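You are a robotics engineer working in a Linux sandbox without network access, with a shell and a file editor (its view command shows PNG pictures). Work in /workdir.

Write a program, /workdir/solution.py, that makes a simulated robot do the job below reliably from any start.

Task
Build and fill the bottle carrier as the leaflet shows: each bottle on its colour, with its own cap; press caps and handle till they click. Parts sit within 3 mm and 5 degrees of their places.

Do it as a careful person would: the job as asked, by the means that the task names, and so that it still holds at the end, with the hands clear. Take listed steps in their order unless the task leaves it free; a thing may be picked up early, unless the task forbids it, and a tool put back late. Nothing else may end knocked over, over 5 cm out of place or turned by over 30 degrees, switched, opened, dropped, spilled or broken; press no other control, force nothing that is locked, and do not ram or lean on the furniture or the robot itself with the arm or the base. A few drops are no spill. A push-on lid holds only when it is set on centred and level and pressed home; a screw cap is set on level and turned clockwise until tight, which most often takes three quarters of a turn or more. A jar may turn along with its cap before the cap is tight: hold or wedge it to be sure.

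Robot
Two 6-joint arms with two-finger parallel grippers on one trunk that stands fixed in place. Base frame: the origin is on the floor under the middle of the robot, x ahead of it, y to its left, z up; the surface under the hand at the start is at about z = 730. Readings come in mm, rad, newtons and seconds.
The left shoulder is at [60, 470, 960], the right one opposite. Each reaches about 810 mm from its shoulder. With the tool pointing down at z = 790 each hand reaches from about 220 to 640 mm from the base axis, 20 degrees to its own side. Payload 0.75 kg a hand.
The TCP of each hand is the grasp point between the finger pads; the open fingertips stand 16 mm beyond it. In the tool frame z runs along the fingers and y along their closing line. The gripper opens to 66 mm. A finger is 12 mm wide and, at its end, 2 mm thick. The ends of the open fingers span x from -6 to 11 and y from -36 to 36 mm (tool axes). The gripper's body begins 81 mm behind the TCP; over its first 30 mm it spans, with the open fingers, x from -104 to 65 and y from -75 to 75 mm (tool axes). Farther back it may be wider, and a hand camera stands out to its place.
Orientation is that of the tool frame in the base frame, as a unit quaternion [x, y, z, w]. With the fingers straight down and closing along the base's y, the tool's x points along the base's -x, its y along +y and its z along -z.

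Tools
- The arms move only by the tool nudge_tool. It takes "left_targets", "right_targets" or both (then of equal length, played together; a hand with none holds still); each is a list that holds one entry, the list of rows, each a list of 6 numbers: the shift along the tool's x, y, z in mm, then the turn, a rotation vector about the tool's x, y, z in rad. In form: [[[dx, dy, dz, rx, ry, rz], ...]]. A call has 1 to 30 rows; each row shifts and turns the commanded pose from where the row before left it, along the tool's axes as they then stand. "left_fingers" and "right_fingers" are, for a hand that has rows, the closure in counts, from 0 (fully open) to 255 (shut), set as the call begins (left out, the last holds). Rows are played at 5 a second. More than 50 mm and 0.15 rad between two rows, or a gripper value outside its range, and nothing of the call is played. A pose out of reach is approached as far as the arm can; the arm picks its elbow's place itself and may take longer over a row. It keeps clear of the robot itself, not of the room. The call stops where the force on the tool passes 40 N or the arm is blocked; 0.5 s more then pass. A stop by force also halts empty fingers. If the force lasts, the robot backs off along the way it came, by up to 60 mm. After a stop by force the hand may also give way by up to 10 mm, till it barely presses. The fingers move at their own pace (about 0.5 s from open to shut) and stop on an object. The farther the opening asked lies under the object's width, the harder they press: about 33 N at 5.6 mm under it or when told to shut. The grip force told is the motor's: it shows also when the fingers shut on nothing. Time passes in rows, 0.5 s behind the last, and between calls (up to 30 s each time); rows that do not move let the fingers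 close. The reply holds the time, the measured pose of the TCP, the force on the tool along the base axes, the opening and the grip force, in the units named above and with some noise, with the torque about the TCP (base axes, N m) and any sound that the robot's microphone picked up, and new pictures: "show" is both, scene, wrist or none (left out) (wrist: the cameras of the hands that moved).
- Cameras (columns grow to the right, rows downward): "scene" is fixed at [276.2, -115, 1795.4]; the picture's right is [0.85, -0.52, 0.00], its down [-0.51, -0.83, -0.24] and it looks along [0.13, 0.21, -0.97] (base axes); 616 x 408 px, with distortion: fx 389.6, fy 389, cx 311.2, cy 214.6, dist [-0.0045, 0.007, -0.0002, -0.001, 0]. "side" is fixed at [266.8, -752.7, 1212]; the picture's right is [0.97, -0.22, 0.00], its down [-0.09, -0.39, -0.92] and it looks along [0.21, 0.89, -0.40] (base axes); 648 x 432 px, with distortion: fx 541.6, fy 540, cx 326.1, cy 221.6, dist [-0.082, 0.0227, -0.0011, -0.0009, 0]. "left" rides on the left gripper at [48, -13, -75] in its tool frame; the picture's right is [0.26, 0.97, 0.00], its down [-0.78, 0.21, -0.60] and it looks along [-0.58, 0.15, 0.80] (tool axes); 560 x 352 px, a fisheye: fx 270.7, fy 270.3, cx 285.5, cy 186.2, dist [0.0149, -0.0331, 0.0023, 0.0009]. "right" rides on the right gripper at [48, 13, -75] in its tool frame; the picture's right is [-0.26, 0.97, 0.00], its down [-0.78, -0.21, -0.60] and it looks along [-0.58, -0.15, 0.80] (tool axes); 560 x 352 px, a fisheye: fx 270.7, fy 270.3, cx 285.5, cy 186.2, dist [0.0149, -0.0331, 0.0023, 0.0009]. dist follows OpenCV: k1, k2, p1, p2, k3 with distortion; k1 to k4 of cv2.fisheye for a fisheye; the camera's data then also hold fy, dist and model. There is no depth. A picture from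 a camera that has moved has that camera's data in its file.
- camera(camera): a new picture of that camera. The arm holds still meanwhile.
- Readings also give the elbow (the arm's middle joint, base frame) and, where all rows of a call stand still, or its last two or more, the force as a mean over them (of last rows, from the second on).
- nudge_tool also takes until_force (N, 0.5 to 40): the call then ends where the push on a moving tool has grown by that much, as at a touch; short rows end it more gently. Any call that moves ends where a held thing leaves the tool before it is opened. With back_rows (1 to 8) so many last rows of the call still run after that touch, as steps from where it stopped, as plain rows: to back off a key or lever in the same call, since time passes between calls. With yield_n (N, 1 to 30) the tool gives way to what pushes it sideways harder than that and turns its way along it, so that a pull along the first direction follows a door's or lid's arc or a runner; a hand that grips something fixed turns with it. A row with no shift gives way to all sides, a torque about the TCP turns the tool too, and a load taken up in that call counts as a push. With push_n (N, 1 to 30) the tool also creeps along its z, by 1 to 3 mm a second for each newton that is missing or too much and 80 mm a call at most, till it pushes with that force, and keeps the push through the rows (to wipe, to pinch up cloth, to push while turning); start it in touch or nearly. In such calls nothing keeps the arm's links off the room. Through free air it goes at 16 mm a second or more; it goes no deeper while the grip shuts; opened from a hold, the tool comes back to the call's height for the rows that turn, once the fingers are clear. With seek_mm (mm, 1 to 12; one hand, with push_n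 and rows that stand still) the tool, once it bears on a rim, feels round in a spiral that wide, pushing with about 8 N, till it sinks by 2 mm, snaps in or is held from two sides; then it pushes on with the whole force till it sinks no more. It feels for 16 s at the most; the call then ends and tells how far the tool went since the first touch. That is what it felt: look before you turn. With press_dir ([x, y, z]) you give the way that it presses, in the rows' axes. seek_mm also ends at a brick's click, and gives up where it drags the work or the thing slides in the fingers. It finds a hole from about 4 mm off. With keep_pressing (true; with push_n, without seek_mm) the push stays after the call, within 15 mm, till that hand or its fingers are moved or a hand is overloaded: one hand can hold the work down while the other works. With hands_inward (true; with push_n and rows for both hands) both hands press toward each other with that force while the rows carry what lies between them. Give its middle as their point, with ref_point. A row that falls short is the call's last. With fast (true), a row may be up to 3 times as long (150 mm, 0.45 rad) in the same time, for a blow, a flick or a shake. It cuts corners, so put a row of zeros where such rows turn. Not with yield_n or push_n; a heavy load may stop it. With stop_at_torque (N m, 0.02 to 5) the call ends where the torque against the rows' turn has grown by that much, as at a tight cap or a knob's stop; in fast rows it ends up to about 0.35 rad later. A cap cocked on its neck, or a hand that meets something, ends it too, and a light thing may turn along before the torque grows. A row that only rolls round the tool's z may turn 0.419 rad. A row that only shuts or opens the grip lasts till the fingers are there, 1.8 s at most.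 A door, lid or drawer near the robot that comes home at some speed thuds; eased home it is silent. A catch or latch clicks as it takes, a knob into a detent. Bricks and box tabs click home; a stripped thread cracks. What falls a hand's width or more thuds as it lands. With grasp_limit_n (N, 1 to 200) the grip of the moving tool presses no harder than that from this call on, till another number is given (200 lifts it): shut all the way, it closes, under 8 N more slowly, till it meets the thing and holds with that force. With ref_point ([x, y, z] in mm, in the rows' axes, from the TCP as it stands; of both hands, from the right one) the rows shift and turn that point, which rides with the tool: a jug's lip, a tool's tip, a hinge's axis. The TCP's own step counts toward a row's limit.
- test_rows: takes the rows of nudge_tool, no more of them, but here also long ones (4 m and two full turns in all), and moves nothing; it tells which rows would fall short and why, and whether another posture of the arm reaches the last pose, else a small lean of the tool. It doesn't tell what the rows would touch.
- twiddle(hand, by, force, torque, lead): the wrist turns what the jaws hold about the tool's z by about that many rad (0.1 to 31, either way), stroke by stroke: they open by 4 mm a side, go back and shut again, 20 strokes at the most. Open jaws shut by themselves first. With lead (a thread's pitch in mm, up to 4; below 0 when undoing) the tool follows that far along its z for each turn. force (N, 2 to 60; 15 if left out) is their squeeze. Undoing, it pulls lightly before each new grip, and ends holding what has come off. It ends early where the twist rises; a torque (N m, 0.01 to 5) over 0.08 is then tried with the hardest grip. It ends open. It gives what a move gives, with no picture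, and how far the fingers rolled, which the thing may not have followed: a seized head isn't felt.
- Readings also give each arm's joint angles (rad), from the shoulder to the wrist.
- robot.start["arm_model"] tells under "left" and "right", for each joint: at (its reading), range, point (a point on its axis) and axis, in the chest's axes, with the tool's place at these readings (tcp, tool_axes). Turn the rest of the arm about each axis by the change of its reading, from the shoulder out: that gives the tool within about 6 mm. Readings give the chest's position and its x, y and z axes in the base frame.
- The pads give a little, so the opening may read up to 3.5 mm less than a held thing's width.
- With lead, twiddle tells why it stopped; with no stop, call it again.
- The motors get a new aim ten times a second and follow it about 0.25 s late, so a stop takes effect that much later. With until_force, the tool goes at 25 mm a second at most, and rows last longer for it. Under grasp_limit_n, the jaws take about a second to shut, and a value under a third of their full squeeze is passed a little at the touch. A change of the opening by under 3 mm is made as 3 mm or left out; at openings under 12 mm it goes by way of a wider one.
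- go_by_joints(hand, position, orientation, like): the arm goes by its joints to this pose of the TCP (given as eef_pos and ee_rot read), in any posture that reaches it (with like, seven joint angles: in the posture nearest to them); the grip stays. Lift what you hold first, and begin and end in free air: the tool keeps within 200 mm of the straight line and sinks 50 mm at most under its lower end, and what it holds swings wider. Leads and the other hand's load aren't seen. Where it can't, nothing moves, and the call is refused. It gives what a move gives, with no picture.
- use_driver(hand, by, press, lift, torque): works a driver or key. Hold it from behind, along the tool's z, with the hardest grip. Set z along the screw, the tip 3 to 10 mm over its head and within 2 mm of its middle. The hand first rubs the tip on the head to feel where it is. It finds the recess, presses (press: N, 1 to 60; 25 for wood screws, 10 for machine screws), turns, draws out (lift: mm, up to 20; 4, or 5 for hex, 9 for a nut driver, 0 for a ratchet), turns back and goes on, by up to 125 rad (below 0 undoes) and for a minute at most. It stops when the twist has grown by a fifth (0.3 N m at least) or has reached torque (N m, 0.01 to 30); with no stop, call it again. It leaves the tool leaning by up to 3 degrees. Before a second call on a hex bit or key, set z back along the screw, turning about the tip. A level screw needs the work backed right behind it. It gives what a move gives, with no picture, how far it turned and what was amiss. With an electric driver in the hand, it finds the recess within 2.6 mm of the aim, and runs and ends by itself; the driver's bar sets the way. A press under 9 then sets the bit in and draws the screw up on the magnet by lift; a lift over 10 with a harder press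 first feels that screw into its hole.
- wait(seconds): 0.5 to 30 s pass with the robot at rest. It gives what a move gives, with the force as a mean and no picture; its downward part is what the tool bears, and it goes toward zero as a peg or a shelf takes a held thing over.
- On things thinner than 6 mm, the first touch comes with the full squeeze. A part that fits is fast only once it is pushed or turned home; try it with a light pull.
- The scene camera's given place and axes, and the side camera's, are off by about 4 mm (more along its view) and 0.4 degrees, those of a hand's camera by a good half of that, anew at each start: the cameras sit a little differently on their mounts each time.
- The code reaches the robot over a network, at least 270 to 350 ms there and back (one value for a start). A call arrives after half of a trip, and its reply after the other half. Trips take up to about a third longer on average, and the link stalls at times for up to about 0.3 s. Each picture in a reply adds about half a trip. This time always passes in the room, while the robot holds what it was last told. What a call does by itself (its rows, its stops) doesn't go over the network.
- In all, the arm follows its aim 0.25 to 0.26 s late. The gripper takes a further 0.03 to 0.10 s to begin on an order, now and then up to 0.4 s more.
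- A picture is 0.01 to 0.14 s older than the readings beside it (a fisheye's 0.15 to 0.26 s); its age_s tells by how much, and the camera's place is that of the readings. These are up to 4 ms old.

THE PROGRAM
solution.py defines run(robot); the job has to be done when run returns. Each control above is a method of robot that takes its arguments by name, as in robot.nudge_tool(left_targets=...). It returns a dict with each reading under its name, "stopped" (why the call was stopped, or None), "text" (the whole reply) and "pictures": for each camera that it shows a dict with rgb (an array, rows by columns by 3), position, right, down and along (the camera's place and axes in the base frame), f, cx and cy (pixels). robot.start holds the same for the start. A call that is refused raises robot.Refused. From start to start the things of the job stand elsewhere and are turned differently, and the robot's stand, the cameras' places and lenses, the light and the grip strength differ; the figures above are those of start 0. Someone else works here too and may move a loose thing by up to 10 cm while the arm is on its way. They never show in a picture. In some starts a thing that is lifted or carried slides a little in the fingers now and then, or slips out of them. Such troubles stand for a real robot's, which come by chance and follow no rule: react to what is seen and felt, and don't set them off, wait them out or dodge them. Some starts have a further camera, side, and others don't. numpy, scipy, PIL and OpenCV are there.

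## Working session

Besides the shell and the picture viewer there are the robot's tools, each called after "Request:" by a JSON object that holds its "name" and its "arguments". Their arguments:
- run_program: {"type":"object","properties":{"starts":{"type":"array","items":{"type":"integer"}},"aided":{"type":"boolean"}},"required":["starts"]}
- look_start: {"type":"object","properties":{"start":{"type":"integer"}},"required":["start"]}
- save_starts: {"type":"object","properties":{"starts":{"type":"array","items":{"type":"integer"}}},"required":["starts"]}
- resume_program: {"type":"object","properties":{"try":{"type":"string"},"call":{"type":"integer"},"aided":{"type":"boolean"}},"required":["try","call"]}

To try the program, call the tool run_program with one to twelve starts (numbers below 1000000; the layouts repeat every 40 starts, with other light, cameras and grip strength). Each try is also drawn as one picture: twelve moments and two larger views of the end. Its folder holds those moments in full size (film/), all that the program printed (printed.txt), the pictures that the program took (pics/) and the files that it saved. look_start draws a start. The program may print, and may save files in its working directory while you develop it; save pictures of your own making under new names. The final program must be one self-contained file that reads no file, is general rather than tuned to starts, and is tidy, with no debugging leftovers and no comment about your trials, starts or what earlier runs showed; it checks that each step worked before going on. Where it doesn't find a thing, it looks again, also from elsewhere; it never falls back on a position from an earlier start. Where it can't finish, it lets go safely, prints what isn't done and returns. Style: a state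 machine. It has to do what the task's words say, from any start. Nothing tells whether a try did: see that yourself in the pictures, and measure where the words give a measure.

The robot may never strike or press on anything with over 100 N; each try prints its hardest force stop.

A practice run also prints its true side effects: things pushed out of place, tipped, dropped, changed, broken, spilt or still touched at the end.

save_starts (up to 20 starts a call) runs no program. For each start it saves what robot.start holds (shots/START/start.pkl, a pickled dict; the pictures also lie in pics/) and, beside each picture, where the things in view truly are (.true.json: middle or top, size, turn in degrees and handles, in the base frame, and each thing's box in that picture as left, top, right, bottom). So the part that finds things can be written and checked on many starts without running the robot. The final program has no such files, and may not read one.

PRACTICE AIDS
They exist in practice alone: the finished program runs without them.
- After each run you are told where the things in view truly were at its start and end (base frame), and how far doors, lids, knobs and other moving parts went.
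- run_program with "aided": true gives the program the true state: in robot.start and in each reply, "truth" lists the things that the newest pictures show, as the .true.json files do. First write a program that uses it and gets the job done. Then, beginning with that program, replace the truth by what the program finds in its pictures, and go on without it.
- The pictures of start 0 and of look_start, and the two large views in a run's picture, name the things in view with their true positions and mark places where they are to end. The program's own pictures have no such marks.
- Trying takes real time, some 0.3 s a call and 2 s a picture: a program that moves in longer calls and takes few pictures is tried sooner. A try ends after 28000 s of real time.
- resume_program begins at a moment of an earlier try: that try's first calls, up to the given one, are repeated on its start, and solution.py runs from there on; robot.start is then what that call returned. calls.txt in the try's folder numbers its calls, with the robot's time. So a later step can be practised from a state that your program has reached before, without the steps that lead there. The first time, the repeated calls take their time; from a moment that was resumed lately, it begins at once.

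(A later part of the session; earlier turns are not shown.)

```bash
cd /workdir; cat src/d_arm.py src/g_scene.py
```

```text
# ---------------------------------------------------------------------------------------------------- arms

UPPER_ARM, FOREARM, HAND = np.array([59.5, 0, 300.0]), 300.0, 199.8


class Linkage(Body):
    """The joints of one arm, in the frame of its shoulder. The belief holds the offsets of their readings."""

    DOUBT = np.radians([1, 0.5, 0.5, 3, 2.5, 3.5])

    def __init__(self, belief, shoulder):
        mounting = Body(belief, "shoulder", local=shift(*shoulder), doubt=spread(4, 2, 0.2))
        super().__init__(belief, "linkage", None, mounting, np.zeros(6), self.DOUBT)
        self.angles, self.latest = np.zeros(6), (None, None)

    def chain(self, angles):
        """The frames of the six joints and the tool."""
        offsets = (0, 0, 0), (0, 0, 0), UPPER_ARM, (0, 0, FOREARM), (0, 0, 0), (0, 0, 0)
        frames = [np.eye(4)]
        for offset, axis, angle in zip(offsets, "zyyzyz", np.degrees(angles)):
            frames.append(frames[-1] @ shift(*offset) @ turn(axis, angle))
        return np.array(frames[1:] + [frames[-1] @ shift(z=HAND)])

    def solve(self, pose):
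        """The joint angles for a pose of the tool. The elbow is stretched out where the pose is too far."""
        wrist = apply(pose, (0, 0, -HAND))
        upper, crook = norm(UPPER_ARM), np.arctan2(UPPER_ARM[0], UPPER_ARM[2])
        cosine = (wrist @ wrist - upper ** 2 - FOREARM ** 2) / (2 * upper * FOREARM)
        bend, waist = np.arccos(min(cosine, 1)), np.arctan2(wrist[1], wrist[0])
        lift = (np.arctan2(norm(wrist[:2]), wrist[2]) - crook
                - np.arctan2(FOREARM * np.sin(bend), upper + FOREARM * np.cos(bend)))
        rest = turn("y", -np.degrees(lift + bend + crook)) @ turn("z", -np.degrees(waist)) @ pose
        return np.array([waist, lift, bend + crook, np.arctan2(rest[1, 2], rest[0, 2]),
                         np.arccos(np.clip(rest[2, 2], -1, 1)), np.arctan2(rest[2, 1], -rest[2, 0])])

    def frames(self):
        """The true frames of the joints and the tool, in the base frame."""
        angles = tuple(self.angles + self.local)
        if angles != self.latest[0]:
            self.latest = angles, self.chain(angles)
        return self.parent.pose() @ self.latest[1]

    def axes(self):
        """The small motion in the base frame for a turn of each joint."""
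        return np.array([adjoint(frame)[:, k] for frame, k in zip(self.frames(), (5, 4, 4, 5, 4, 5))]).T

    def pose(self):
        return self.frames()[-1]

    def motions(self):
        out = self.parent.motions()
        out[:, self.span] = self.axes()
        return out

    def corrected(self, step):
        return self.local + step

    def doubt_more(self):
        self.belief.cov[self.span, self.span] += np.diag(np.square(0.06 * self.DOUBT))


class Forearm(Body):
    def __init__(self, belief, linkage):
        shape = Shape()
        shape.box((-36, -36, -FOREARM - 30), (36, 36, 25))
        super().__init__(belief, "forearm", shape, linkage, np.eye(4))

    def pose(self):
        return self.parent.frames()[3]


def camera_pose(picture):
    pose = shift(*picture["position"])
    pose[:3, :3] = Rotation.from_matrix(np.c_[picture["right"], picture["down"], picture["along"]]).as_matrix()
    return pose


class Setback(Exception):
    """A step did not go as planned."""


class Arm:
    """One arm with its hand and camera. All its poses are true ones, as far as the belief knows."""

    PLAY = spread(0.4, 0.4, 0.1, 0.1)
    STIFFNESS = np.array([170e3, 320e3, 300e3, 35e3, 115e3, 35e3])
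    JITTER = np.radians([0.06, 0.15, 0.28, 0.15, 0.15, 0.2])
    LEARNING = np.array([0.4, 0.4, 0.2, 0.2, 0.2, 0.2])
    OPEN = 66.0

    def __init__(self, robot, belief, name, hear):
        self.robot, self.belief, self.name, self.hear = robot, belief, name, hear
        self.side = 1 if name == "left" else -1
        self.shoulder = np.array([60.0, 470.0 * self.side, 960.0])
        self.linkage = Linkage(belief, self.shoulder)
        self.hand = Body(belief, name + " hand", None, self.linkage, np.eye(4), self.PLAY)
        self.forearm = Forearm(belief, self.linkage)
        self.limbs = self.hand, self.forearm
        self.mount = inv(shift(*self.shoulder) @ self.reading(robot.start)) @ camera_pose(robot.start["pictures"][name])
        self.camera = Body(belief, name, None, self.hand, self.mount, spread(1.4, 2.8, 0.3, 0.3))
        self.eye = View(robot.start["pictures"][name], self.camera)
        self.lags = np.radians([[0.13, 0.37, 0.85, 0.2, 0.2, 0.17], [-0.13, 0.03, 0.0, -0.17, -0.2, -0.17]])
        self.rising = np.ones(6, int)
        self.command = self.reading(robot.start)
        self.opening = self.fellow = self.aim = self.force = None
        self.trim, self.bias = np.zeros(6), np.zeros(3)
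        self.passed = self.linkage.angles = self.linkage.solve(self.command)
        self.read(robot.start)

    def reading(self, reply):
        pose = shift(*(reply[self.name + "_eef_pos"] - self.shoulder))
        pose[:3, :3] = Rotation.from_quat(reply[self.name + "_ee_rot"]).as_matrix()
        return pose

    def follow(self, reading):
        """Takes in a new reading of the tool. What the offsets leave unexplained changes as the arm moves."""
        before = self.linkage.pose()
        self.linkage.angles = self.linkage.solve(reading)
        distance, angle = gap(before, self.linkage.pose())
        kept = np.exp(-distance / 150 - angle / 25)
        self.hand.local = screw(kept * unscrew(self.hand.local))
        self.belief.cov[self.hand.span] *= kept
        self.belief.cov[:, self.hand.span] *= kept
        self.hand.loosen(self.PLAY * np.sqrt(1 - kept ** 2))

    def read(self, reply):
        self.follow(self.reading(reply))
        self.width = reply[self.name + "_grip_width"]
        self.hand.shape = gripper_shape(round(self.width * 2) / 2)

    def call(self, control, **arguments):
        """Uses a control of the robot. The resting arm creeps, so both take in the reply."""
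        reply = getattr(self.robot, control)(**arguments)
        self.read(reply)
        self.fellow.read(reply)
        self.force = reply[self.name + "_force"][2]
        self.hear(reply["text"])
        return reply

    def pose(self):
        return self.hand.pose()

    def laden(self):
        return len(self.hand.load()) > 1

    def grips(self, width):
        """Whether the shut fingers have something of this width between them."""
        return max(width / 2, width - 5) < self.width < width + 1.3

    def cramped(self):
        return self.room([self.pose()])[0] < 25

    def pads(self):
        """The tool's axes at the place where the fingers pinch."""
        return self.pose() @ shift(2.5, 0, 14)

    def view(self):
        picture = self.robot.camera(camera=self.name)["pictures"][self.name]
        self.follow(shift(*-self.shoulder) @ camera_pose(picture) @ inv(self.mount))
        return View(picture, self.camera)

    def joints(self, pose):
        """The readings at which the hand is truly at the pose."""
        return self.linkage.solve(inv(self.linkage.parent.pose()) @ pose @ inv(self.hand.local)) - self.linkage.local

    @contextmanager
    def imagine(self, pose):
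        """Lets the belief have the hand at the pose for a while."""
        angles, self.linkage.angles = self.linkage.angles, self.joints(pose)
        try:
            yield
        finally:
            self.linkage.angles = angles

    def room(self, poses, width=None, skip=(), closing=0.0):
        """The clearance of the forearm, the hand and what it carries at each of the poses."""
        movers = [(self.hand.shape if width is None else gripper_shape(width, closing), np.eye(4))]
        movers += [(body.shape, inv(self.pose()) @ body.pose()) for body in self.belief.solids(skip)
                   if body.rides(self.hand)]
        skip = [*skip, *self.limbs, *(body for body in self.belief.bodies if body.rides(self.hand))]
        forearms = [self.linkage.parent.pose() @ self.linkage.chain(self.joints(pose) + self.linkage.local)[3]
                    for pose in poses]
        return np.minimum(self.belief.clearance(movers, poses, skip),
                          self.belief.clearance([(self.forearm.shape, np.eye(4))], forearms, skip))

    def facing(self, target, yaw, elevation, distance):
        """The pose in which the camera looks at the target, past the tips of the fingers."""
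        tool = pointing((0, 0, 0), yaw, 71 - elevation)
        sight = apply(turn("z", yaw) @ turn("y", elevation), (distance, 0, 0))
        return shift(*(target - sight - apply(tool, self.camera.local[:3, 3]))) @ tool

    def strain(self, pose):
        """How awkward the pose is for the arm: about 0 to 1, and infinite where it is out of reach."""
        waist, lift, elbow, twist, wrist, roll = np.degrees(self.joints(pose))
        if not (abs(waist) <= 80 and lift < 68 and 34 < elbow < 160 and abs(twist) < 120 and 18 < wrist < 120
                and abs(roll) < 165):
            return np.inf
        return (max(0, 68 - elbow) / 32) ** 2 + (twist / 120) ** 2 + (roll / 180) ** 2 + (max(0, 40 - wrist) / 30) ** 2

    def raised(self, pose, height):
        """The pose lifted to a height, and drawn in as far as the arm needs for that."""
        pose = shift(z=max(0, height - pose[2, 3])) @ pose
        while norm(reach := apply(pose, (0, 0, -HAND)) - self.shoulder) > 590 and norm(reach[:2]) > 100:
            pose = shift(*(-5 * unit(reach[:2]))) @ pose
        return pose

    def tool(self, angles):
        """Where the hand truly is at these readings."""
        return self.linkage.parent.pose() @ self.linkage.chain(angles + self.linkage.local)[-1] @ self.hand.local

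    def sweep(self, a, b):
        """Poses from a to b with all joints turning evenly."""
        first, last = self.joints(a), self.joints(b)
        count = int(max(abs(last - first) @ [650, 550, 400, 150, 220, 0] / 42, np.degrees(abs(last - first).max()) / 7,
                        gap(a, b)[1] / 7)) + 1
        return [self.tool(angles) for angles in np.linspace(first, last, count + 1)[1:]]

    def path(self, poses, step=35.0):
        """Poses to pass in even steps, with a gentle start and end."""
        way = [poses[0]] + [pose for a, b in pairwise(poses) for pose in between(a, b, step)]
        for _ in range(2):
            for index in (-1, 1):
                a, b = (way[-1], way[-2]) if index < 0 else way[:2]
                if max(gap(a, b) / np.array([8, 2])) > 1:
                    way.insert(index, a @ screw(0.35 * unscrew(inv(a) @ b)))
        return way[1:]

    def lag(self, angles):
        """How far each joint comes to rest from its aim, after falling and after rising. The shoulder's lag grows
        with the weight that it bears."""
        elbow = apply(turn("y", np.degrees(angles[1])), UPPER_ARM)[0]
        moment = 0.02 * elbow + 0.0114 * FOREARM * np.sin(angles[1] + angles[2])
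        return self.lags + moment * np.radians([[0, 0.22, 0, 0, 0, 0], [0, 0.03, 0, 0, 0, 0]])

    def anchor(self):
        """Sets the commanded pose afresh, to where it keeps the arm as it stands."""
        angles = self.linkage.angles - self.lag(self.linkage.angles).mean(0)
        self.command = self.linkage.chain(angles)[-1]
        like = np.insert(angles * [-self.side, 1, 1, -self.side, 1, -self.side], 2, 0)
        orientation = Rotation.from_matrix(self.command[:3, :3]).as_quat()
        position = self.command[:3, 3] + self.shoulder
        try:
            self.call("go_by_joints", hand=self.name, position=position.tolist(), orientation=orientation.tolist(),
                      like=like.tolist())
        except self.robot.Refused:
            self.command = self.linkage.chain(self.linkage.angles)[-1]

    def play(self, rows, **options):
        for first in range(0, len(rows), 30):
            reply = self.call("nudge_tool", **{self.name + "_targets": [rows[first:first + 30]]}, **options)
            if reply["stopped"]:
                self.anchor()
                raise Setback(f"the {self.name} arm was stopped: {reply['stopped']}")
            if "out of reach" in reply["text"]:
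                self.anchor()
                if np.any(rows):
                    raise Setback(f"the {self.name} arm fell short")

    def drive(self, *poses, step=8.0, push=0.0):
        """Goes on from the last aim through the poses. Each joint is led by the lag that friction gives it in the
        way that it turns, and by what it yields to the force with which the fingertips are to push down."""
        force = np.array([0, 0, -push])
        wrench = np.r_[force, np.cross(apply(self.pose(), (0, 0, 17)), force)]
        lead = self.linkage.axes().T @ wrench / self.STIFFNESS
        rows = []
        for pose in self.path([self.aim, *poses], step):
            angles = self.joints(pose) + self.trim
            turning = abs(angles - self.passed) > self.JITTER
            self.rising = np.where(turning, angles > self.passed, self.rising)
            self.passed = np.where(turning, angles, self.passed)
            command = self.linkage.chain(angles - self.lag(angles)[self.rising, range(6)] + lead)[-1]
            distance, angle = gap(self.command, command)
            for left in range(int(max(distance / 48, angle / 8.3)) + 1, 0, -1):
                row = unscrew(inv(self.command) @ command) / left
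                rows.append(row.tolist())
                self.command = self.command @ screw(row)
        self.aim = poses[-1]
        self.play(rows)

    def move(self, *poses, step=35.0, free=True):
        """Goes from where the hand is through the poses. In free air the lags are learnt."""
        self.aim, self.passed, self.trim = self.pose(), self.linkage.angles, np.zeros(6)
        turned = abs(self.joints(poses[-1]) - self.linkage.angles) > 0.015
        self.drive(*poses, step=step)
        if free:
            if max(gap(self.pose(), self.aim) / np.array([20, 4])) > 1:
                self.anchor()
                raise Setback(f"the {self.name} arm did not get where it was sent")
            surprise = self.linkage.angles - self.joints(self.aim)
            self.lags[self.rising, range(6)] += turned * np.clip(surprise, -0.008, 0.008) * self.LEARNING

    def miss(self, point=(0, 0, 17)):
        return apply(self.pose(), point) - apply(self.aim, point)

    def trim_by(self, motion):
        self.trim = self.trim + self.joints(motion @ self.aim) - self.joints(self.aim)

    def steer(self, point):
        """Trims the next moves so that a point of the hand gets over its place. A slight turn about the wrist does
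        that with the least backlash."""
        wrist = apply(self.aim, (0, 0, -HAND))
        lever, step = apply(self.aim, point) - wrist, -0.9 * self.miss(point)
        step[2] = -step[:2] @ lever[:2] / lever[2]
        self.trim_by(shift(*wrist) @ screw([0, 0, 0, *np.cross(lever, step) / (lever @ lever)]) @ shift(*-wrist))

    def refine(self, tolerance, point=(0, 0, 17)):
< truncated lines 309-346 >
...es) >= np.minimum(18, (ends - 2 + 0.3 * near).min(1))).all() else []

        start = self.pose()
        ends = self.room([start, goal])
        if ends[1] < 0:
            return []
        if way := crossing(start, goal):
            return way
        low, high = sorted([start[2, 3], goal[2, 3]])
        for back, height in product((0, 60), np.r_[high:high + 260:20, high - 30:low:-30]):
            out = start @ shift(z=-back)
            up, over = self.raised(out, height), self.raised(goal, height)
            if ((way := crossing(up, over)) and self.room(between(over, goal, 20)).min() > min(ends[1] - 3, 10)
                    and self.room(between(start, out, 20) + between(out, up, 20)).min() > min(ends[0], 0) - 3):
                return [out, up, *way, goal] if back else [up, *way, goal]
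        return []

    def go(self, goal):
        """Takes the hand to the goal if the way is free."""
        if way := self.route(goal):
            self.move(*way, step=45)
        return bool(way)

    def travel(self, goal):
        """Takes the hand to the goal, and the other arm out of the way if need be."""
        if not (self.go(goal) or self.fellow.park() and self.go(goal)):
            raise Setback(f"the {self.name} arm has no free way")

    def claim(self, poses):
        """Sends the other arm away if it is near to where this one is going to be."""
        for pose in poses:
            with self.imagine(pose):
                crowded = self.fellow.cramped()
            if crowded:
                self.fellow.park()
                return

    def back_off(self, height):
        self.move(self.raised(self.pose(), self.pose()[2, 3] + height))

    def retreat(self, distance):
        self.move(self.pose() @ shift(z=-distance), step=20)

    def park(self):
        home = pointing((300, 330 * self.side, 1000), -30 * self.side)
        return gap(self.pose(), home)[0] > 20 and self.go(home)

    def watch(self, target, yaw, elevation, distance):
        """Points the camera at the target, from as near to this side as the arm has room."""
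        for extra, swing in product((0, 40, 80), (0, -15, 15, -30, 30, -50, 50)):
            pose = self.facing(target, yaw + swing, elevation, distance + extra)
            if self.strain(pose) < 2 and self.room([pose], self.OPEN)[0] > 30 and self.go(pose):
                if not self.laden():
                    self.fingers(self.OPEN)
                return True
        return False

    def peer(self, target, swing, elevation, distance):
        """Points the camera at the target, so far round from the arm's own side, with the other arm away."""
        self.fellow.park()
        return self.watch(target, heading(target - self.shoulder) + swing, elevation, distance)

    def fingers(self, width):
        if width == self.opening:
            return
        self.opening = width
        closure = int(np.clip((self.OPEN - width) / 0.259, 0, 255))
        self.play([[0.0] * 6] * 2, **{self.name + "_fingers": closure, "grasp_limit_n": 200})


# ---------------------------------------------------------------------------------------------------- the scene

STIR = spread(2.0, 0.0, 0.0, 1.0)  # how far a thing on the table may have shifted unnoticed


class Scene:
    """The arms and the things of the job, and the ways to find and follow them in pictures."""

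    def __init__(self, robot, hear):
        self.belief = belief = Belief()
        self.left, self.right = self.arms = [Arm(robot, belief, name, hear) for name in ("left", "right")]
        self.left.fellow, self.right.fellow = self.right, self.left
        self.room = Body(belief, "room", room_shape(), local=np.eye(4))
        self.carrier = carrier = Body(belief, "carrier", carrier_shape())
        self.kit = Body(belief, "blue tray", kit_shape())
        self.tray = Body(belief, "white tray", tray_shape((-128, 128), (-116.5, 116.5)))
        self.boards = [LongDivider(belief, carrier), *(ShortDivider(belief, carrier, x) for x in GROOVES),
                       Plate(belief, carrier)]
        self.bottles = [Bottle(belief, colour, carrier) for colour in COLOURS]
        self.caps = [Cap(belief, colour, bottle) for colour, bottle in zip(COLOURS, self.bottles)]
        self.handle = Handle(belief, carrier)
        self.parts = [*self.boards, *self.bottles, *self.caps, self.handle]

    def look(self, *arms, skip=()):
        """Takes pictures, and fits the nearest things in them to keep the arms calibrated."""
        views = [arm.view() for arm in arms]
        for view in views:
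            eye = view.camera.pose()[:3, 3]
            near = [body for body in (self.carrier, *self.parts) if body.known and body not in skip
                    and body.parent not in self.bottles and self.belief.exposure(body, view) > 0.3]
            near.sort(key=lambda body: norm(apply(body.pose(), body.shape.skin) - eye, axis=1).min())
            for body in near[:4]:
                self.belief.observe(body, [view], 0.7)
        return views

    def look_over(self, part, target, swing, distance):
        """Pictures of a place where the part may be, from both sides as far as the arms reach."""
        near, far = sorted(self.arms, key=lambda arm: norm(target - arm.shoulder))
        arms = [near] if near.peer(target, swing, 60, distance) else []
        if any(far.watch(target, heading(target - far.shoulder), 50, distance + extra) for extra in (40, 160)):
            arms.append(far)
        return self.look(*arms, skip=[part])

    def track(self, body, views, doubt, axes=None, scales=(1, 3, 8), enough=0.8):
        """Fits the body near its believed pose, allowing it more and more of a move. Returns how well it fits: 0 if
        it is not there, None if it is out of view. A faint fit counts only if more leeway does not shift it, and never
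        for the carrier, which looks much the same when it is shifted by a cell."""
        before, merits, places, fits = self.belief.save(), [], [], []
        for number, scale in enumerate(scales):
            body.loosen(scale * doubt, axes)
            if (quality := self.belief.observe(body, views, 0)) is not None:
                merits.append(0 if body is self.carrier and quality < 0.68 else quality - 0.06 * number)
                places.append(body.middle())
                fits.append(self.belief.save())
            self.belief.restore(before)
            if quality is None or merits[-1] > enough:
                break
        if not fits:
            return None
        steady = len(fits) > 1 and norm(places[0] - places[-1]) < 1
        if max(merits) < (0.4 if steady else 0.55):
            return 0
        self.belief.restore(fits[np.argmax(merits)])
        return max(merits)

    def missing(self, body, view):
        """Fits the body to the picture, and tells whether it is unknown or plainly not where it was."""
        if not body.known:
            return True
        shown = self.belief.exposure(body, view)
        return shown > 0.3 and not self.track(body, [view], STIR / 8, scales=(1, 12)) and shown > 0.55

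    def floor_at(self, point):
        """The height of the tray's floor or the table under a point."""
        for tray in (self.kit, self.tray):
            if tray.known and tray.shape.distance(apply(inv(tray.pose()), [(*point[:2], TABLE + 2)]))[0] < 0:
                return TABLE + TRAY_FLOOR
        return TABLE

    def overlap(self, part):
        """How deep the part would reach into other things than the trays."""
        skip = *part.load(), self.kit, self.tray, self.room
        return -self.belief.clearance([(part.shape, np.eye(4))], [part.pose()], skip)[0]

    def search(self, body, view, poses, least=0.75):
        """Looks all over a picture for a body that stands upright."""
        def fit(pose):
            round_part = isinstance(body, Round)
            if round_part and self.tray.known:
                pose = upright(pose, self.floor_at(pose[:3, 3]))
            self.belief.discover(body, view, pose, spread(60, 0.3, 0.05, 0 if round_part else 20))
            quality = self.belief.observe(body, [view], least) or 0
            shown = self.belief.exposure(body, view) > (0.55 if body is not self.carrier else 0.4)
            return quality if quality > least and shown and not (round_part and self.overlap(body) > 4) else 0

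        with body.ignored():
            poses = Clues(view, body).by_colour(poses)
        return self.belief.best_of(poses, fit)

    def search_carrier(self, view):
        return self.search(self.carrier, view, grid((220, 720), (-220, 300), 10, [TABLE], range(0, 360, 10)))

    def search_kit(self, view):
        """Looks for the blue tray. Its clips then tell where to look for the boards and the handle."""
        if self.search(self.kit, view, grid((380, 720), (-460, -40), 10, [TABLE], range(-130, -45, 5)), 0.8):
            for part, clip in zip((*self.boards, self.handle), KIT_CLIPS):
                part.reset(self.kit, shift(*clip, TRAY_FLOOR), spread(1, 0.3, 0.4 if part is self.handle else 1, 0.7))
            self.handle.loosen(np.radians([0, 0, 0, 2.7, 0, 0]), self.handle.pose())

    def search_tray(self, view):
        """Looks for the white tray round the bottles."""
        x, y, _ = np.transpose([bottle.pose()[:3, 3] for bottle in self.bottles])
        self.tray.reset(None, shift(np.sort(x)[-2] - 93, np.median(y), TABLE), spread(9, 0, 0, 3))
        if self.belief.exposure(self.tray, view) < 0.4 or (self.belief.observe(self.tray, [view], 0.75) or 0) < 0.75:
            self.tray.local = None

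    def take_stock(self, view):
        """Refines what is known with this picture and looks in it for what is not, or is not where it was."""
        if self.missing(self.carrier, view):
            self.search_carrier(view)
        if not self.kit.known:
            self.search_kit(view)
        for body in (*self.boards, self.handle, self.tray):
            self.missing(body, view)
        for bottle in sorted(self.bottles, key=lambda bottle: not bottle.known):
            if not bottle.done and self.missing(bottle, view):
                self.search(bottle, view, grid((220, 740), (60, 640), 6, [TABLE + TRAY_FLOOR]), 0.7)
        if not self.tray.known and all(bottle.known for bottle in self.bottles):
            self.search_tray(view)
        for cap in self.caps:
            if self.tray.known and not cap.done and self.missing(cap, view):
                self.search(cap, view, grid((200, 720), (0, 640), 4, [TABLE + 3]))

    def rummage(self, part, views, place, reach):
        """Looks for a part that may lie in any way within reach of a place."""
        def fit(pose):
            self.belief.discover(part, views[0], pose, spread(8, 8, 5, 5))
            self.belief.observe(part, views)
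            part.loosen(part.shake, shift(*part.middle()))
            quality = self.belief.observe(part, views) or 0
            return (quality - 0.65) * search.evidence() ** 0.5 if quality > 0.7 else 0

        with part.ignored():
            search = Rummage(views, part)
            poses = search.likeliest(place, reach)
        found = self.belief.best_of(poses, fit)
        part.fallen |= found
        return found

    def examine(self, part):
        """Whether a part that was found from afar also shows from near by: first afresh, then from other sides."""
        target, found = part.middle(), False
        for swing in (0, 55, -55):
            if not (views := self.look_over(part, target, swing, 160 + part.shape.bounds()[1])):
                continue
            if not found:
                found = self.rummage(part, views, target, 40)
            elif (self.track(part, views, part.shake) or 0) > 0.7:
                return True
        part.local = None
        return False

    def find_carrier(self, first):
        """Finds the carrier again after it has moved, with this arm's camera or else with the other's."""
        for arm in (first, first.fellow):
            if arm.peer(self.carrier.pose()[:3, 3], 0, 62, 260):
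                view = arm.view()
                if self.track(self.carrier, [view], STIR) or self.search_carrier(view):
                    return
        raise Setback("the carrier is not to be found")

    def circle_carrier(self, arm, distance):
        """Lets the arm see the carrier in several postures, which settles the offsets of its joints."""
        target = self.carrier.pose()[:3, 3] + [0, 0, 20]
        for swing, elevation in ((0, 50), (55, 65), (-55, 65)):
            if arm.peer(target, swing, elevation, distance):
                view = arm.view()
                arm.linkage.doubt_more()
                self.belief.observe(arm.hand, [view])
                if self.track(self.carrier, [view], STIR / 4, scales=(1, 10, 30)) == 0:
                    self.search_carrier(view)

    def close_in(self, arm, body, hold, doubt):
        """Brings the open fingers round the body, looking on the way. False if it is not as it was believed to be."""
        aloft = body.parent is arm.fellow.hand
        for distance in (75, 22):
            grasp = body.pose() @ hold
            stop = short_of(grasp, distance, aloft)
            if distance == 75:
                arm.travel(arm.raised(stop, 0))
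            else:
                arm.move(stop)
            views = self.look(arm, skip=[body])
            if not self.track(body, views, doubt) or gap(body.pose() @ hold, grasp)[0] > 15:
                return False
            if distance == 75 and body in self.caps and body.fallen and body.mistaken(*views):
                return False
        if aloft:
            arm.meet(body.pose() @ hold)
        else:
            arm.settle(body.pose() @ hold, 1.2)
        return True

    def landed(self, part, views, least):
        """Whether the part shows at least so well in one of the poses in which it may have landed on its home. In
        its seat it has to show very well, since an empty seat has much the same edges."""
        def fit(pose):
            part.reset(part.home, pose, part.shake)
            quality = self.belief.observe(part, views) or 0
            shown = any(self.belief.exposure(part, view) > 0.2 for view in views)
            return quality if shown and quality > max(least, 0.82 if part.entered() else 0.7) else 0

        return self.belief.best_of(part.landings(), fit)

    def review(self, part):
        """Looks with both cameras how the part and what bears it stand now."""
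        views = self.look(*self.arms, skip=[part, part.home, self.carrier])
        self.track(self.carrier, views, STIR / 2)
        if part.home is not self.carrier:
            self.track(part.home, views, spread(0.5), scales=(1, 3))
        if not part.clicked:
            nearby = self.track(part, views, part.shake / 10, scales=(1, 10, 30, 80), enough=0.6) or 0
            if not (self.landed(part, views, nearby + 0.1) or nearby):
                raise Setback(f"the {part.name} is not where it was left")
```

```bash
cd /workdir; cat src/c_belief.py; cat dev/k11.py; cat dev/build.sh; ls
```

```text
# ---------------------------------------------------------------------------------------------------- belief

class Body:
    """A rigid thing, placed relative to its parent. It owns six entries of the belief."""

    def __init__(self, belief, name, shape=None, parent=None, local=None, doubt=None):
        self.belief, self.name, self.shape, self.parent = belief, name, shape, parent
        self.local = local
        self.span = belief.add(self, spread() if doubt is None else doubt)

    @property
    def known(self):
        return self.local is not None and (self.parent is None or self.parent.known)

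    def pose(self):
        return self.parent.pose() @ self.local if self.parent else self.local

    @contextmanager
    def ignored(self):
        """Takes the body out of the belief for a while."""
        local, self.local = self.local, None
        try:
            yield
        finally:
            self.local = local

    def rides(self, other):
        return self.parent is not None and (self.parent is other or self.parent.rides(other))

    def load(self):
        """The body and all that rides on it."""
        return [body for body in self.belief.solids() if body is self or body.rides(self)]

    def middle(self):
        return apply(self.pose(), self.shape.bounds()[0])

    def pieces(self):
        """The bodies whose edges together tell where this one is."""
        return [self]

    def motions(self):
        """The small motion of the body in the base frame for each entry of the belief."""
        out = self.parent.motions() if self.parent else np.zeros((6, len(self.belief.cov)))
        out[:, self.span] += adjoint(self.pose())
        return out

    def corrected(self, step):
        return self.local @ screw(step)

    def loosen(self, doubt, axes=None):
        """Allows that the body has moved a little, along and about the given axes or level ones at its origin."""
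        pose = self.pose()
        lever = adjoint(inv(pose) @ (shift(*pose[:3, 3]) if axes is None else axes)) * doubt
        self.belief.cov[self.span, self.span] += lever @ lever.T

    def reset(self, parent, local, doubt):
        """Forgets what was known of the body's place."""
        self.parent, self.local = parent, local
        self.belief.cov[self.span] = self.belief.cov[:, self.span] = 0
        self.loosen(doubt)

    def attach(self, parent):
        """Leaves the body where it is, to move with another parent from now on."""
        pose, motions = self.pose(), self.motions()
        self.parent, self.local = parent, inv(parent.pose()) @ pose if parent else pose
        change = np.eye(len(self.belief.cov))
        change[self.span] = adjoint(inv(pose)) @ (motions - parent.motions() if parent else motions)
        self.belief.cov = change @ self.belief.cov @ change.T


class View:
    """A picture, made ready for finding edges and colours in it."""

    def __init__(self, picture, camera):
        self.lens, self.camera = picture, camera
        rgb = picture["rgb"].astype(np.float32)
        self.image = cv2.GaussianBlur(rgb * (190 / np.percentile(rgb.max(2), 85)), (0, 0), 0.6)
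        self.hsv = cv2.cvtColor(self.image, cv2.COLOR_RGB2HSV)
        dx, dy = cv2.Sobel(self.image, -1, 1, 0) / 8, cv2.Sobel(self.image, -1, 0, 1) / 8
        xx, xy, yy = (dx * dx).sum(2), (dx * dy).sum(2), (dy * dy).sum(2)
        self.grain = np.dstack([xx - yy, 2 * xy]) / (xx + yy + 60)[..., None]
        self.maps = {}

    def project(self, points):
        """Pixels of points given in the camera's own axes."""
        x, y, z = np.moveaxis(points, -1, 0)
        k = self.lens["dist"]
        if self.lens["model"] == "fisheye":
            radius = np.hypot(x, y) + 1e-9
            angle = np.minimum(np.arctan2(radius, z), 1.45)
            scale = angle * np.polyval([*k[3::-1], 1], angle ** 2) / radius
            u, v = x * scale, y * scale
        else:
            x, y = np.clip([x, y] / np.maximum(z, 1), -1.5, 1.5)
            square = x * x + y * y
            scale = np.polyval([k[4], k[1], k[0], 1], square)
            u = x * scale + 2 * k[2] * x * y + k[3] * (square + 2 * x * x)
            v = y * scale + 2 * k[3] * x * y + k[2] * (square + 2 * y * y)
        return np.stack([self.lens["f"] * u + self.lens["cx"], self.lens["fy"] * v + self.lens["cy"]], -1)

    def pixels(self, points):
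        return self.project(apply(inv(self.camera.pose()), points))

    def slopes(self, points):
        """How the points' pixels move with a small motion in the base frame: n x 2 x 6."""
        moved = self.pixels(points[:, None] + np.r_[np.zeros((1, 3)), 0.05 * np.eye(3)])
        slope = (moved[:, 1:] - moved[:, :1]).swapaxes(1, 2) / 0.05
        return np.concatenate([slope, np.cross(points[:, None], slope)], 2)

    def inside(self, pixels):
        height, width = self.image.shape[:2]
        framed = ((pixels > 3) & (pixels < [width - 4, height - 4])).all(-1)
        if self.lens["model"] == "fisheye":
            framed &= norm(pixels - [self.lens["cx"], self.lens["cy"]], axis=-1) < self.lens["f"]
        return framed

    def colour(self, name):
        """The saturation of the pixels that have this hue."""
        if name not in self.maps:
            hue, width = HUES[name]
            match = np.exp(-0.5 * (wrap(self.hsv[..., 0] - hue) / width) ** 2)
            self.maps[name] = match * self.hsv[..., 1] * np.clip(self.hsv[..., 2] / 25 - 1, 0, 1)
        return self.maps[name]

    def directions(self, blur):
        """Edges as vectors of twice their normal's angle, smeared so wide."""
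        if blur not in self.maps:
            self.maps[blur] = smear(self.grain, blur)
        return self.maps[blur]

    def nearest_edges(self, pixels, normals, reach):
        """For each pixel the offset along its normal of the best edge within reach, and that edge's strength."""
        offsets = np.arange(-reach - 1, reach + 1.01, 0.5)
        across = pixels[:, None] + offsets[:, None] * normals[:, None]
        tangents = normals[:, None, ::-1] * [1, -1]
        profile = sum(sample(self.image, across + side * tangents, cv2.INTER_CUBIC) for side in (-1.5, 0, 1.5)) / 3
        strength = norm(profile[:, 2:] - profile[:, :-2], axis=2)
        before, here, after = strength[:, :-2], strength[:, 1:-1], strength[:, 2:]
        offsets = offsets[2:-2]
        merit = np.where((here >= before) & (here > after), np.sqrt(here) * np.exp(-(offsets / reach) ** 2), 0)
        best = np.arange(len(pixels)), merit.argmax(1)
        fraction = 0.25 * (before - after)[best] / np.minimum((before - 2 * here + after)[best], -1e-6)
        return offsets[best[1]] + np.clip(fraction, -0.5, 0.5), np.where(merit[best] > 0, here[best], 0)


def smear(grain, blur):
    return cv2.GaussianBlur(grain, (0, 0), blur) * np.hypot(1, blur / 1.5)


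def sample(image, pixels, method=cv2.INTER_LINEAR):
    if not pixels.size:
        return np.zeros(pixels.shape[:2] + image.shape[2:])
    return cv2.remap(image, pixels.astype(np.float32), None, method)


class Sighting:
    """The edges and colour patches of one body that one view should show."""

    def __init__(self, view, body):
        self.view, self.body = view, body
        pose, eye = body.pose(), view.camera.pose()[:3, 3]
        points, directions = body.shape.outline(apply(inv(pose), eye))
        shown = body.belief.visible(view, apply(pose, points), body)
        pixels = view.pixels(apply(pose, points))
        tangents = view.pixels(apply(pose, points + directions)) - pixels
        shown &= norm(tangents, axis=1) > 0.3 * view.lens["f"] / norm(apply(pose, points) - eye, axis=1)
        self.points, self.normals = points[shown], unit(tangents[shown])[:, ::-1] * [1, -1]
        self.patches = []
        for colour, points, weight in body.shape.patches:
            shown = body.belief.visible(view, apply(pose, points), body, solid=False)
            if shown.any():
                self.patches.append((colour, points[shown], weight / len(points)))

    def motions(self):
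        return self.body.motions() - self.view.camera.motions()

    def pixels(self, points, motions=None):
        """Where the points show, also after each of some small motions."""
        points = apply(self.body.pose(), points)
        pixels = self.view.pixels(points)
        if motions is None:
            return pixels
        return pixels + (motions @ self.view.slopes(points).reshape(-1, 6).T).reshape(len(motions), -1, 2)

    def merit(self, motions, blur):
        """How well the picture agrees with the body after each of the small motions."""
        x, y = self.normals.T
        found = sample(self.view.directions(blur), self.pixels(self.points, motions))
        total = (found * np.c_[x * x - y * y, 2 * x * y]).sum(2).mean(1)
        for colour, points, weight in self.patches:
            total += weight * sample(self.view.colour(colour), self.pixels(points, motions)).sum(1)
        return total

    def hue(self):
        """How well the picture shows the colour that the body is known by."""
        for colour, points, weight in self.patches:
            if colour == self.body.shape.colour and weight > 0:
                return sample(self.view.colour(colour), self.pixels(points)[None]).mean()
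        return 1.0


class Belief:
    """All bodies and the joint covariance of the errors in their poses."""

    def __init__(self):
        self.bodies = []
        self.cov = np.zeros((0, 0))
        self.random = np.random.default_rng(0)

    def add(self, body, doubt):
        span = slice(len(self.cov), len(self.cov) + 6)
        self.bodies.append(body)
        self.cov = np.pad(self.cov, (0, 6))
        self.cov[span, span] = np.diag(np.square(doubt))
        return span

    def solids(self, skip=()):
        return [body for body in self.bodies if body.shape and body.known and body not in skip]

    def visible(self, view, points, owner, solid=True):
        """Which points of a body the view shows, clear of the outlines of other bodies."""
        shown = view.inside(view.pixels(points))
        eye = view.camera.pose()[:3, 3]
        for body in self.solids(() if solid else (owner,)):
            if shown.any():
                back = inv(body.pose())
                margin = -0.4 if body is owner else 1.2
                shown[shown] = ~body.shape.hides(apply(back, eye), apply(back, points[shown]), margin)
        return shown

    def exposure(self, body, view):
        """The share of the body that is in the picture with nothing else before it, and large enough to make out."""
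        if view.lens["f"] * body.shape.bounds()[1] < 10 * norm(body.middle() - view.camera.pose()[:3, 3]):
            return 0.0
        core = 0.7 * body.shape.skin + 0.3 * body.shape.skin.mean(0)
        return self.visible(view, apply(body.pose(), core), body, solid=False).mean()

    def save(self):
        return self.cov.copy(), [(body.parent, body.local) for body in self.bodies]

    def restore(self, saved):
        self.cov = saved[0].copy()
        for body, (parent, local) in zip(self.bodies, saved[1]):
            body.parent, body.local = parent, local

    def best_of(self, poses, fit):
        """Makes a fit from each of the poses and keeps the one with the most merit, if any has some."""
        before, best = self.save(), (0, None)
        for pose in poses:
            if (merit := fit(pose)) > best[0]:
                best = merit, self.save()
            self.restore(before)
        self.restore(best[1] or before)
        return best[1] is not None

    def correct(self, step):
        for body in self.bodies:
            if body.known:
                body.local = body.corrected(step[body.span])

    def likeliest(self, sightings):
        """Draws errors from the belief and narrows them down to the one that best explains the pictures."""
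        motions = np.vstack([sighting.motions() for sighting in sightings])
        scale = np.tile([1, 1, 1, 200, 200, 200], len(sightings))[:, None]
        variances, axes = np.linalg.eigh((scale * motions) @ self.cov @ (scale * motions).T)
        keep = variances > 1e-3
        basis = self.cov @ (scale * motions).T @ axes[:, keep] / np.sqrt(variances[keep])
        draws = self.random.standard_normal((1500, keep.sum()))
        shares = np.sqrt([len(sighting.points) for sighting in sightings])
        for _ in range(7):
            moves = np.split(draws @ (motions @ basis).T, len(sightings), 1)
            width = max(np.median(norm(s.pixels(s.points[::5], m[:50]).std(0), axis=1))
                        for s, m in zip(sightings, moves))
            blur = 6.0 if width > 16 else 3.5 if width > 7 else 2.0 if width > 3 else 1.0
            merit = np.average([s.merit(m, blur) for s, m in zip(sightings, moves)], 0, shares)
            elite = draws[np.argsort(0.004 * (draws ** 2).sum(1) - merit)[:25]]
            if width < 1.5:
                break
            noise = self.random.standard_normal((500, len(elite))) @ (elite - elite.mean(0)) / len(elite) ** 0.5
            draws = np.r_[elite, elite[self.random.integers(10, size=500)] + 0.6 * noise]
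        return basis @ elite[:5].mean(0)

    def observe(self, body, views, least=0.45):
        """Fits the body to the pictures. Returns the share of its edges that matched; a poor fit changes nothing."""
        def sight():
            return [s for s in (Sighting(*pair) for pair in product(views, body.pieces())) if len(s.points) >= 12]

        saved, sightings = self.save(), sight()
        if not sightings:
            return None
        total = self.likeliest(sightings)
        self.correct(total)
        for reach in (4.0, 3.0, 2.0, 1.5):
            if reach > 2:
                sightings = sight() or sightings
            matches = []
            for s in sightings:
                pixels = s.pixels(s.points)
                offsets, strength = s.view.nearest_edges(pixels, s.normals, reach)
                matches.append((pixels + offsets[:, None] * s.normals, np.clip(strength / 8 - 0.3, 0, 1)))
            for _ in range(2):
                information, pull, hits = 0, 0, []
                for s, (targets, trust) in zip(sightings, matches):
                    points = apply(s.body.pose(), s.points)
                    pixels = s.view.pixels(points)
                    misses = ((targets - pixels) * s.normals).sum(1)
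                    rows = (s.view.slopes(points) * s.normals[..., None]).sum(1)
                    noise = 0.4 ** 2 + 0.25 ** 2 * (rows[:, :3] ** 2).sum(1)
                    weights = trust / (1 + (3 * misses / reach) ** 2) / noise * min(1, 40 / len(points))
                    bias = np.c_[0.2 * s.normals, 0.003 * ((pixels - pixels.mean(0)) * s.normals).sum(1)]
                    terms = np.c_[rows, misses]
                    shared = bias.T * weights @ terms
                    sums = terms.T * weights @ terms - shared.T @ inv(bias.T * weights @ bias + np.eye(3)) @ shared
                    motions = s.motions()
                    information = information + motions.T @ sums[:6, :6] @ motions
                    pull = pull + motions.T @ sums[:6, 6]
                    hits.append((abs(misses) < 0.9) & (trust > 0.15))
                cov = np.linalg.solve(np.eye(len(total)) + self.cov @ information, self.cov)
                step = cov @ (pull + information @ total) - total
                self.correct(step)
                total += step
        self.cov = (cov + cov.T) / 2
        quality = np.concatenate(hits).mean() * min(1, max(s.hue() for s in sightings) / 0.25)
        if quality < least:
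            self.restore(saved)
        return quality

    def discover(self, body, view, pose, doubt):
        """Puts the body where a picture roughly shows it, which ties its errors to those of that camera."""
        body.reset(None, pose, spread())
        body.loosen(doubt, shift(*body.middle()))
        rows = view.slopes(apply(pose, body.shape.skin)).reshape(-1, 6) @ (body.motions() - view.camera.motions())
        information = rows.T @ rows / len(rows) * 6 / 5.0 ** 2
        self.cov = np.linalg.solve(np.eye(len(self.cov)) + self.cov @ information, self.cov)

    def distance(self, points, skip=()):
        """How far each point is from the nearest body."""
        return np.min([body.shape.distance(apply(inv(body.pose()), points)) for body in self.solids(skip)], 0)

    def clearance(self, movers, poses, skip=()):
        """The least distance from the other bodies of shapes that ride on a frame, for each pose of that frame."""
        least = np.full(len(poses), 60.0)
        for shape, offset in movers:
            middle, radius = shape.bounds()
            for body in self.solids(skip):
                relative = inv(body.pose()) @ np.asarray(poses) @ offset
                near = body.shape.distance(relative[:, :3] @ np.r_[middle, 1]) < radius + least
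                for i in np.flatnonzero(near):
                    least[i] = min(least[i], body.shape.distance(apply(relative[i], shape.skin)).min(),
                                   shape.distance(apply(inv(relative[i]), body.shape.skin)).min())
        return least
from ck import *
job=renew(ckload('../runs/042_start66/ck/0672_grasp.pkl')); P='../runs/041_start66/pics/'; c=job.carrier; h=job.handle
c.reset(None,shift(320,27,730)@turn('z',90),spread(4,.1,.05,2))
for f in('703_left','706_right'):
    v=file_view(job,P+f+'.png'); print(f,job.track(c,[v],STIR),desc(c.pose()))
    for b in job.bottles: job.track(b,[v],b.shake)
ims=[]; h.arm=job.right
for n,(a,b) in enumerate((('722_left','724_right'),('726_left','727_right'))):
    V=[file_view(job,P+a+'.png'),file_view(job,P+b+'.png')]
    for v in V:
        for o in job.bottles: job.belief.observe(o,[v],.7)
    print('carrier',job.track(c,V,STIR/4),desc(c.pose()))
    if n==0:
        H=job.right.pose(); hold=min((x for _,x in h.holds),key=lambda x:min(gap(c.pose()@h.seat@turn('z',t)@x,H)[1] for t in(0,180)))
        h.reset(job.right.hand,inv(hold),spread()); h.loosen(h.shake/2,job.right.pads()); print('tilt',180-slant(hold))
    print(a,job.track(h,V,h.slide/(3 if n else 1),job.right.pads()),(unscrew(h.error())*[1,1,1,57,57,57]).round(1))
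    M=h.motions()-c.motions(); A=adjoint(inv(h.pose()))@M; print('sd',np.sqrt(np.diag(A@job.belief.cov@A.T))*[1,1,1,57,57,57])
    ims+=[draw(V[0],[h,c],4,(170,0,370,150)),draw(V[1],[h,c],600/352)[:600,80:880]]
for f in('776_left','777_right','781_left','787_left'):
    v=file_view(job,P+f+'.png'); h.parent,h.local=None,None; print(f,job.track(c,[v],STIR),desc(c.pose()))
    u=v.pixels(apply(c.pose(),np.array([(0,0,60)])))[0].clip([100,75],[460,270]); ims.append(draw(v,[],4,(u[0]-100,u[1]-75,u[0]+100,u[1]+75))[:600,:800])
mont(ims,4,'/tmp/m.png',.7)
#!/bin/bash
# usage: dev/build.sh ["python options line"]
cd /workdir; cat src/*.py > solution.py; python - "$1" <<'PY'
import sys
open('solution.py','a').write(open('dev/wrap.py').read().replace('#OPTIONS',sys.argv[1] if len(sys.argv)>1 else ''))
PY
python -c "import ast;ast.parse(open('/workdir/solution.py').read())"
dev
pics
runs
shots
solution.py
src
src_028
src_029
src_031
src_035
src_036
src_037
src_040
src_041
start0
view
```

```bash
cd /workdir; cat runs/041_start66/printed.txt | head -50; sed -n 712,800p runs/041_start66/calls.txt | cut -c1-200; sed -n 305,350p src/d_arm.py
```

```text
release: the handle is not where it was left
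grasp: the blue bottle is not as it was seen
grasp: the blue bottle is not as it was seen
grasp: the blue bottle is not as it was seen
Not done: blue bottle, handle
712 1274.3 s nudge_tool
713 1277.2 s nudge_tool
714 1283.3 s nudge_tool
715 1287.7 s nudge_tool
716 1289.2 s nudge_tool
717 1289.5 s camera
718 1290.1 s camera
719 1324.6 s nudge_tool
720 1328.1 s nudge_tool
721 1332.4 s nudge_tool
722 1332.8 s camera
723 1333.4 s camera
724 1367.9 s nudge_tool
725 1373.2 s nudge_tool
726 1377.5 s nudge_tool
727 1377.8 s camera
728 1378.4 s camera
729 1413.2 s nudge_tool
730 1418.9 s nudge_tool
731 1425.9 s nudge_tool
732 1427.4 s nudge_tool
733 1427.8 s camera
734 1428.3 s camera
735 1452.3 s nudge_tool
736 1453.8 s nudge_tool
737 1458.1 s nudge_tool
738 1465.1 s nudge_tool
739 1466.7 s nudge_tool
740 1467.0 s camera
741 1467.6 s camera
742 1491.6 s nudge_tool
743 1493.1 s nudge_tool
744 1498.4 s nudge_tool
745 1504.9 s nudge_tool
746 1505.3 s camera
747 1505.8 s camera
748 1513.2 s nudge_tool
749 1518.3 s nudge_tool
750 1518.7 s camera
751 1524.4 s nudge_tool
752 1530.9 s nudge_tool
753 1531.3 s camera
754 1539.8 s nudge_tool
755 1546.3 s nudge_tool
756 1547.4 s go_by_joints
757 1548.7 s nudge_tool
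758 1554.9 s nudge_tool
759 1561.8 s nudge_tool
760 1562.2 s camera
761 1567.1 s nudge_tool
762 1568.5 s nudge_tool
763 1572.8 s nudge_tool
764 1573.2 s camera
765 1573.7 s camera
766 1597.8 s nudge_tool
767 1601.3 s nudge_tool
768 1605.6 s nudge_tool
769 1606.0 s camera
770 1606.7 s camera
771 1611.1 s go_by_joints
772 1612.4 s nudge_tool
773 1616.5 s nudge_tool
774 1616.8 s camera
775 1621.7 s nudge_tool
776 1626.3 s nudge_tool
777 1627.8 s nudge_tool
778 1632.1 s nudge_tool
779 1632.5 s camera
780 1633.1 s camera
781 1657.7 s nudge_tool
782 1661.2 s nudge_tool
783 1665.5 s nudge_tool
784 1665.8 s camera
785 1666.4 s camera
786 1691.7 s nudge_tool
787 1697.0 s nudge_tool
788 1701.3 s nudge_tool
789 1701.7 s camera
790 1702.3 s camera
791 1706.9 s go_by_joints
792 1708.2 s nudge_tool
793 1711.9 s nudge_tool
794 1712.3 s camera
795 1717.2 s nudge_tool
796 1721.5 s nudge_tool
797 1722.8 s nudge_tool
798 1727.1 s nudge_tool
799 1727.5 s camera
800 1728.0 s camera
        step[2] = -step[:2] @ lever[:2] / lever[2]
        self.trim_by(shift(*wrist) @ screw([0, 0, 0, *np.cross(lever, step) / (lever @ lever)]) @ shift(*-wrist))

    def refine(self, tolerance, point=(0, 0, 17)):
        """Corrects till a point of the hand is that nearly over or under its place."""
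        for attempt in range(6):
            *aside, above = self.miss(point)
            high = above > 2
            if norm(aside) < tolerance + 0.1 * attempt and not high:
                return
            self.steer(point)
            if high:
                self.trim_by(shift(z=-0.7 * above))
            self.drive(self.aim)
        if norm(np.maximum(self.miss(point), [-np.inf, -np.inf, 0])) > 5:
            raise Setback(f"something is in the way of the {self.name} hand")

    def settle(self, pose, tolerance, point=(0, 0, 17)):
        self.move(pose)
        self.refine(tolerance, point)

    def meet(self, pose):
        """Goes to a pose in the air, and corrects in all directions."""
        self.move(pose)
        for _ in range(4):
            if norm(self.miss()) > 1.5:
                self.trim_by(shift(*-0.7 * self.miss()))
                self.drive(self.aim)

    def unload(self):
        """Takes back the push, without lifting the hand."""
        self.aim = shift(z=self.miss()[2]) @ self.aim
        self.passed = self.joints(self.aim) + self.trim
        self.drive(self.aim)

    def route(self, goal):
        """Poses that take the hand to the goal over whatever is in between, or none if there is no such way."""
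        def crossing(a, b):
            way = self.sweep(a, b)
            poses = np.array([*between(a, way[0], 12), *way, *between([a, *way][-2], b, 12)])
            near = norm(poses[:, None, :3, 3] - [start[:3, 3], goal[:3, 3]], axis=2)
            return way if (self.room(poses) >= np.minimum(18, (ends - 2 + 0.3 * near).min(1))).all() else []

        start = self.pose()
        ends = self.room([start, goal])
        if ends[1] < 0:
```

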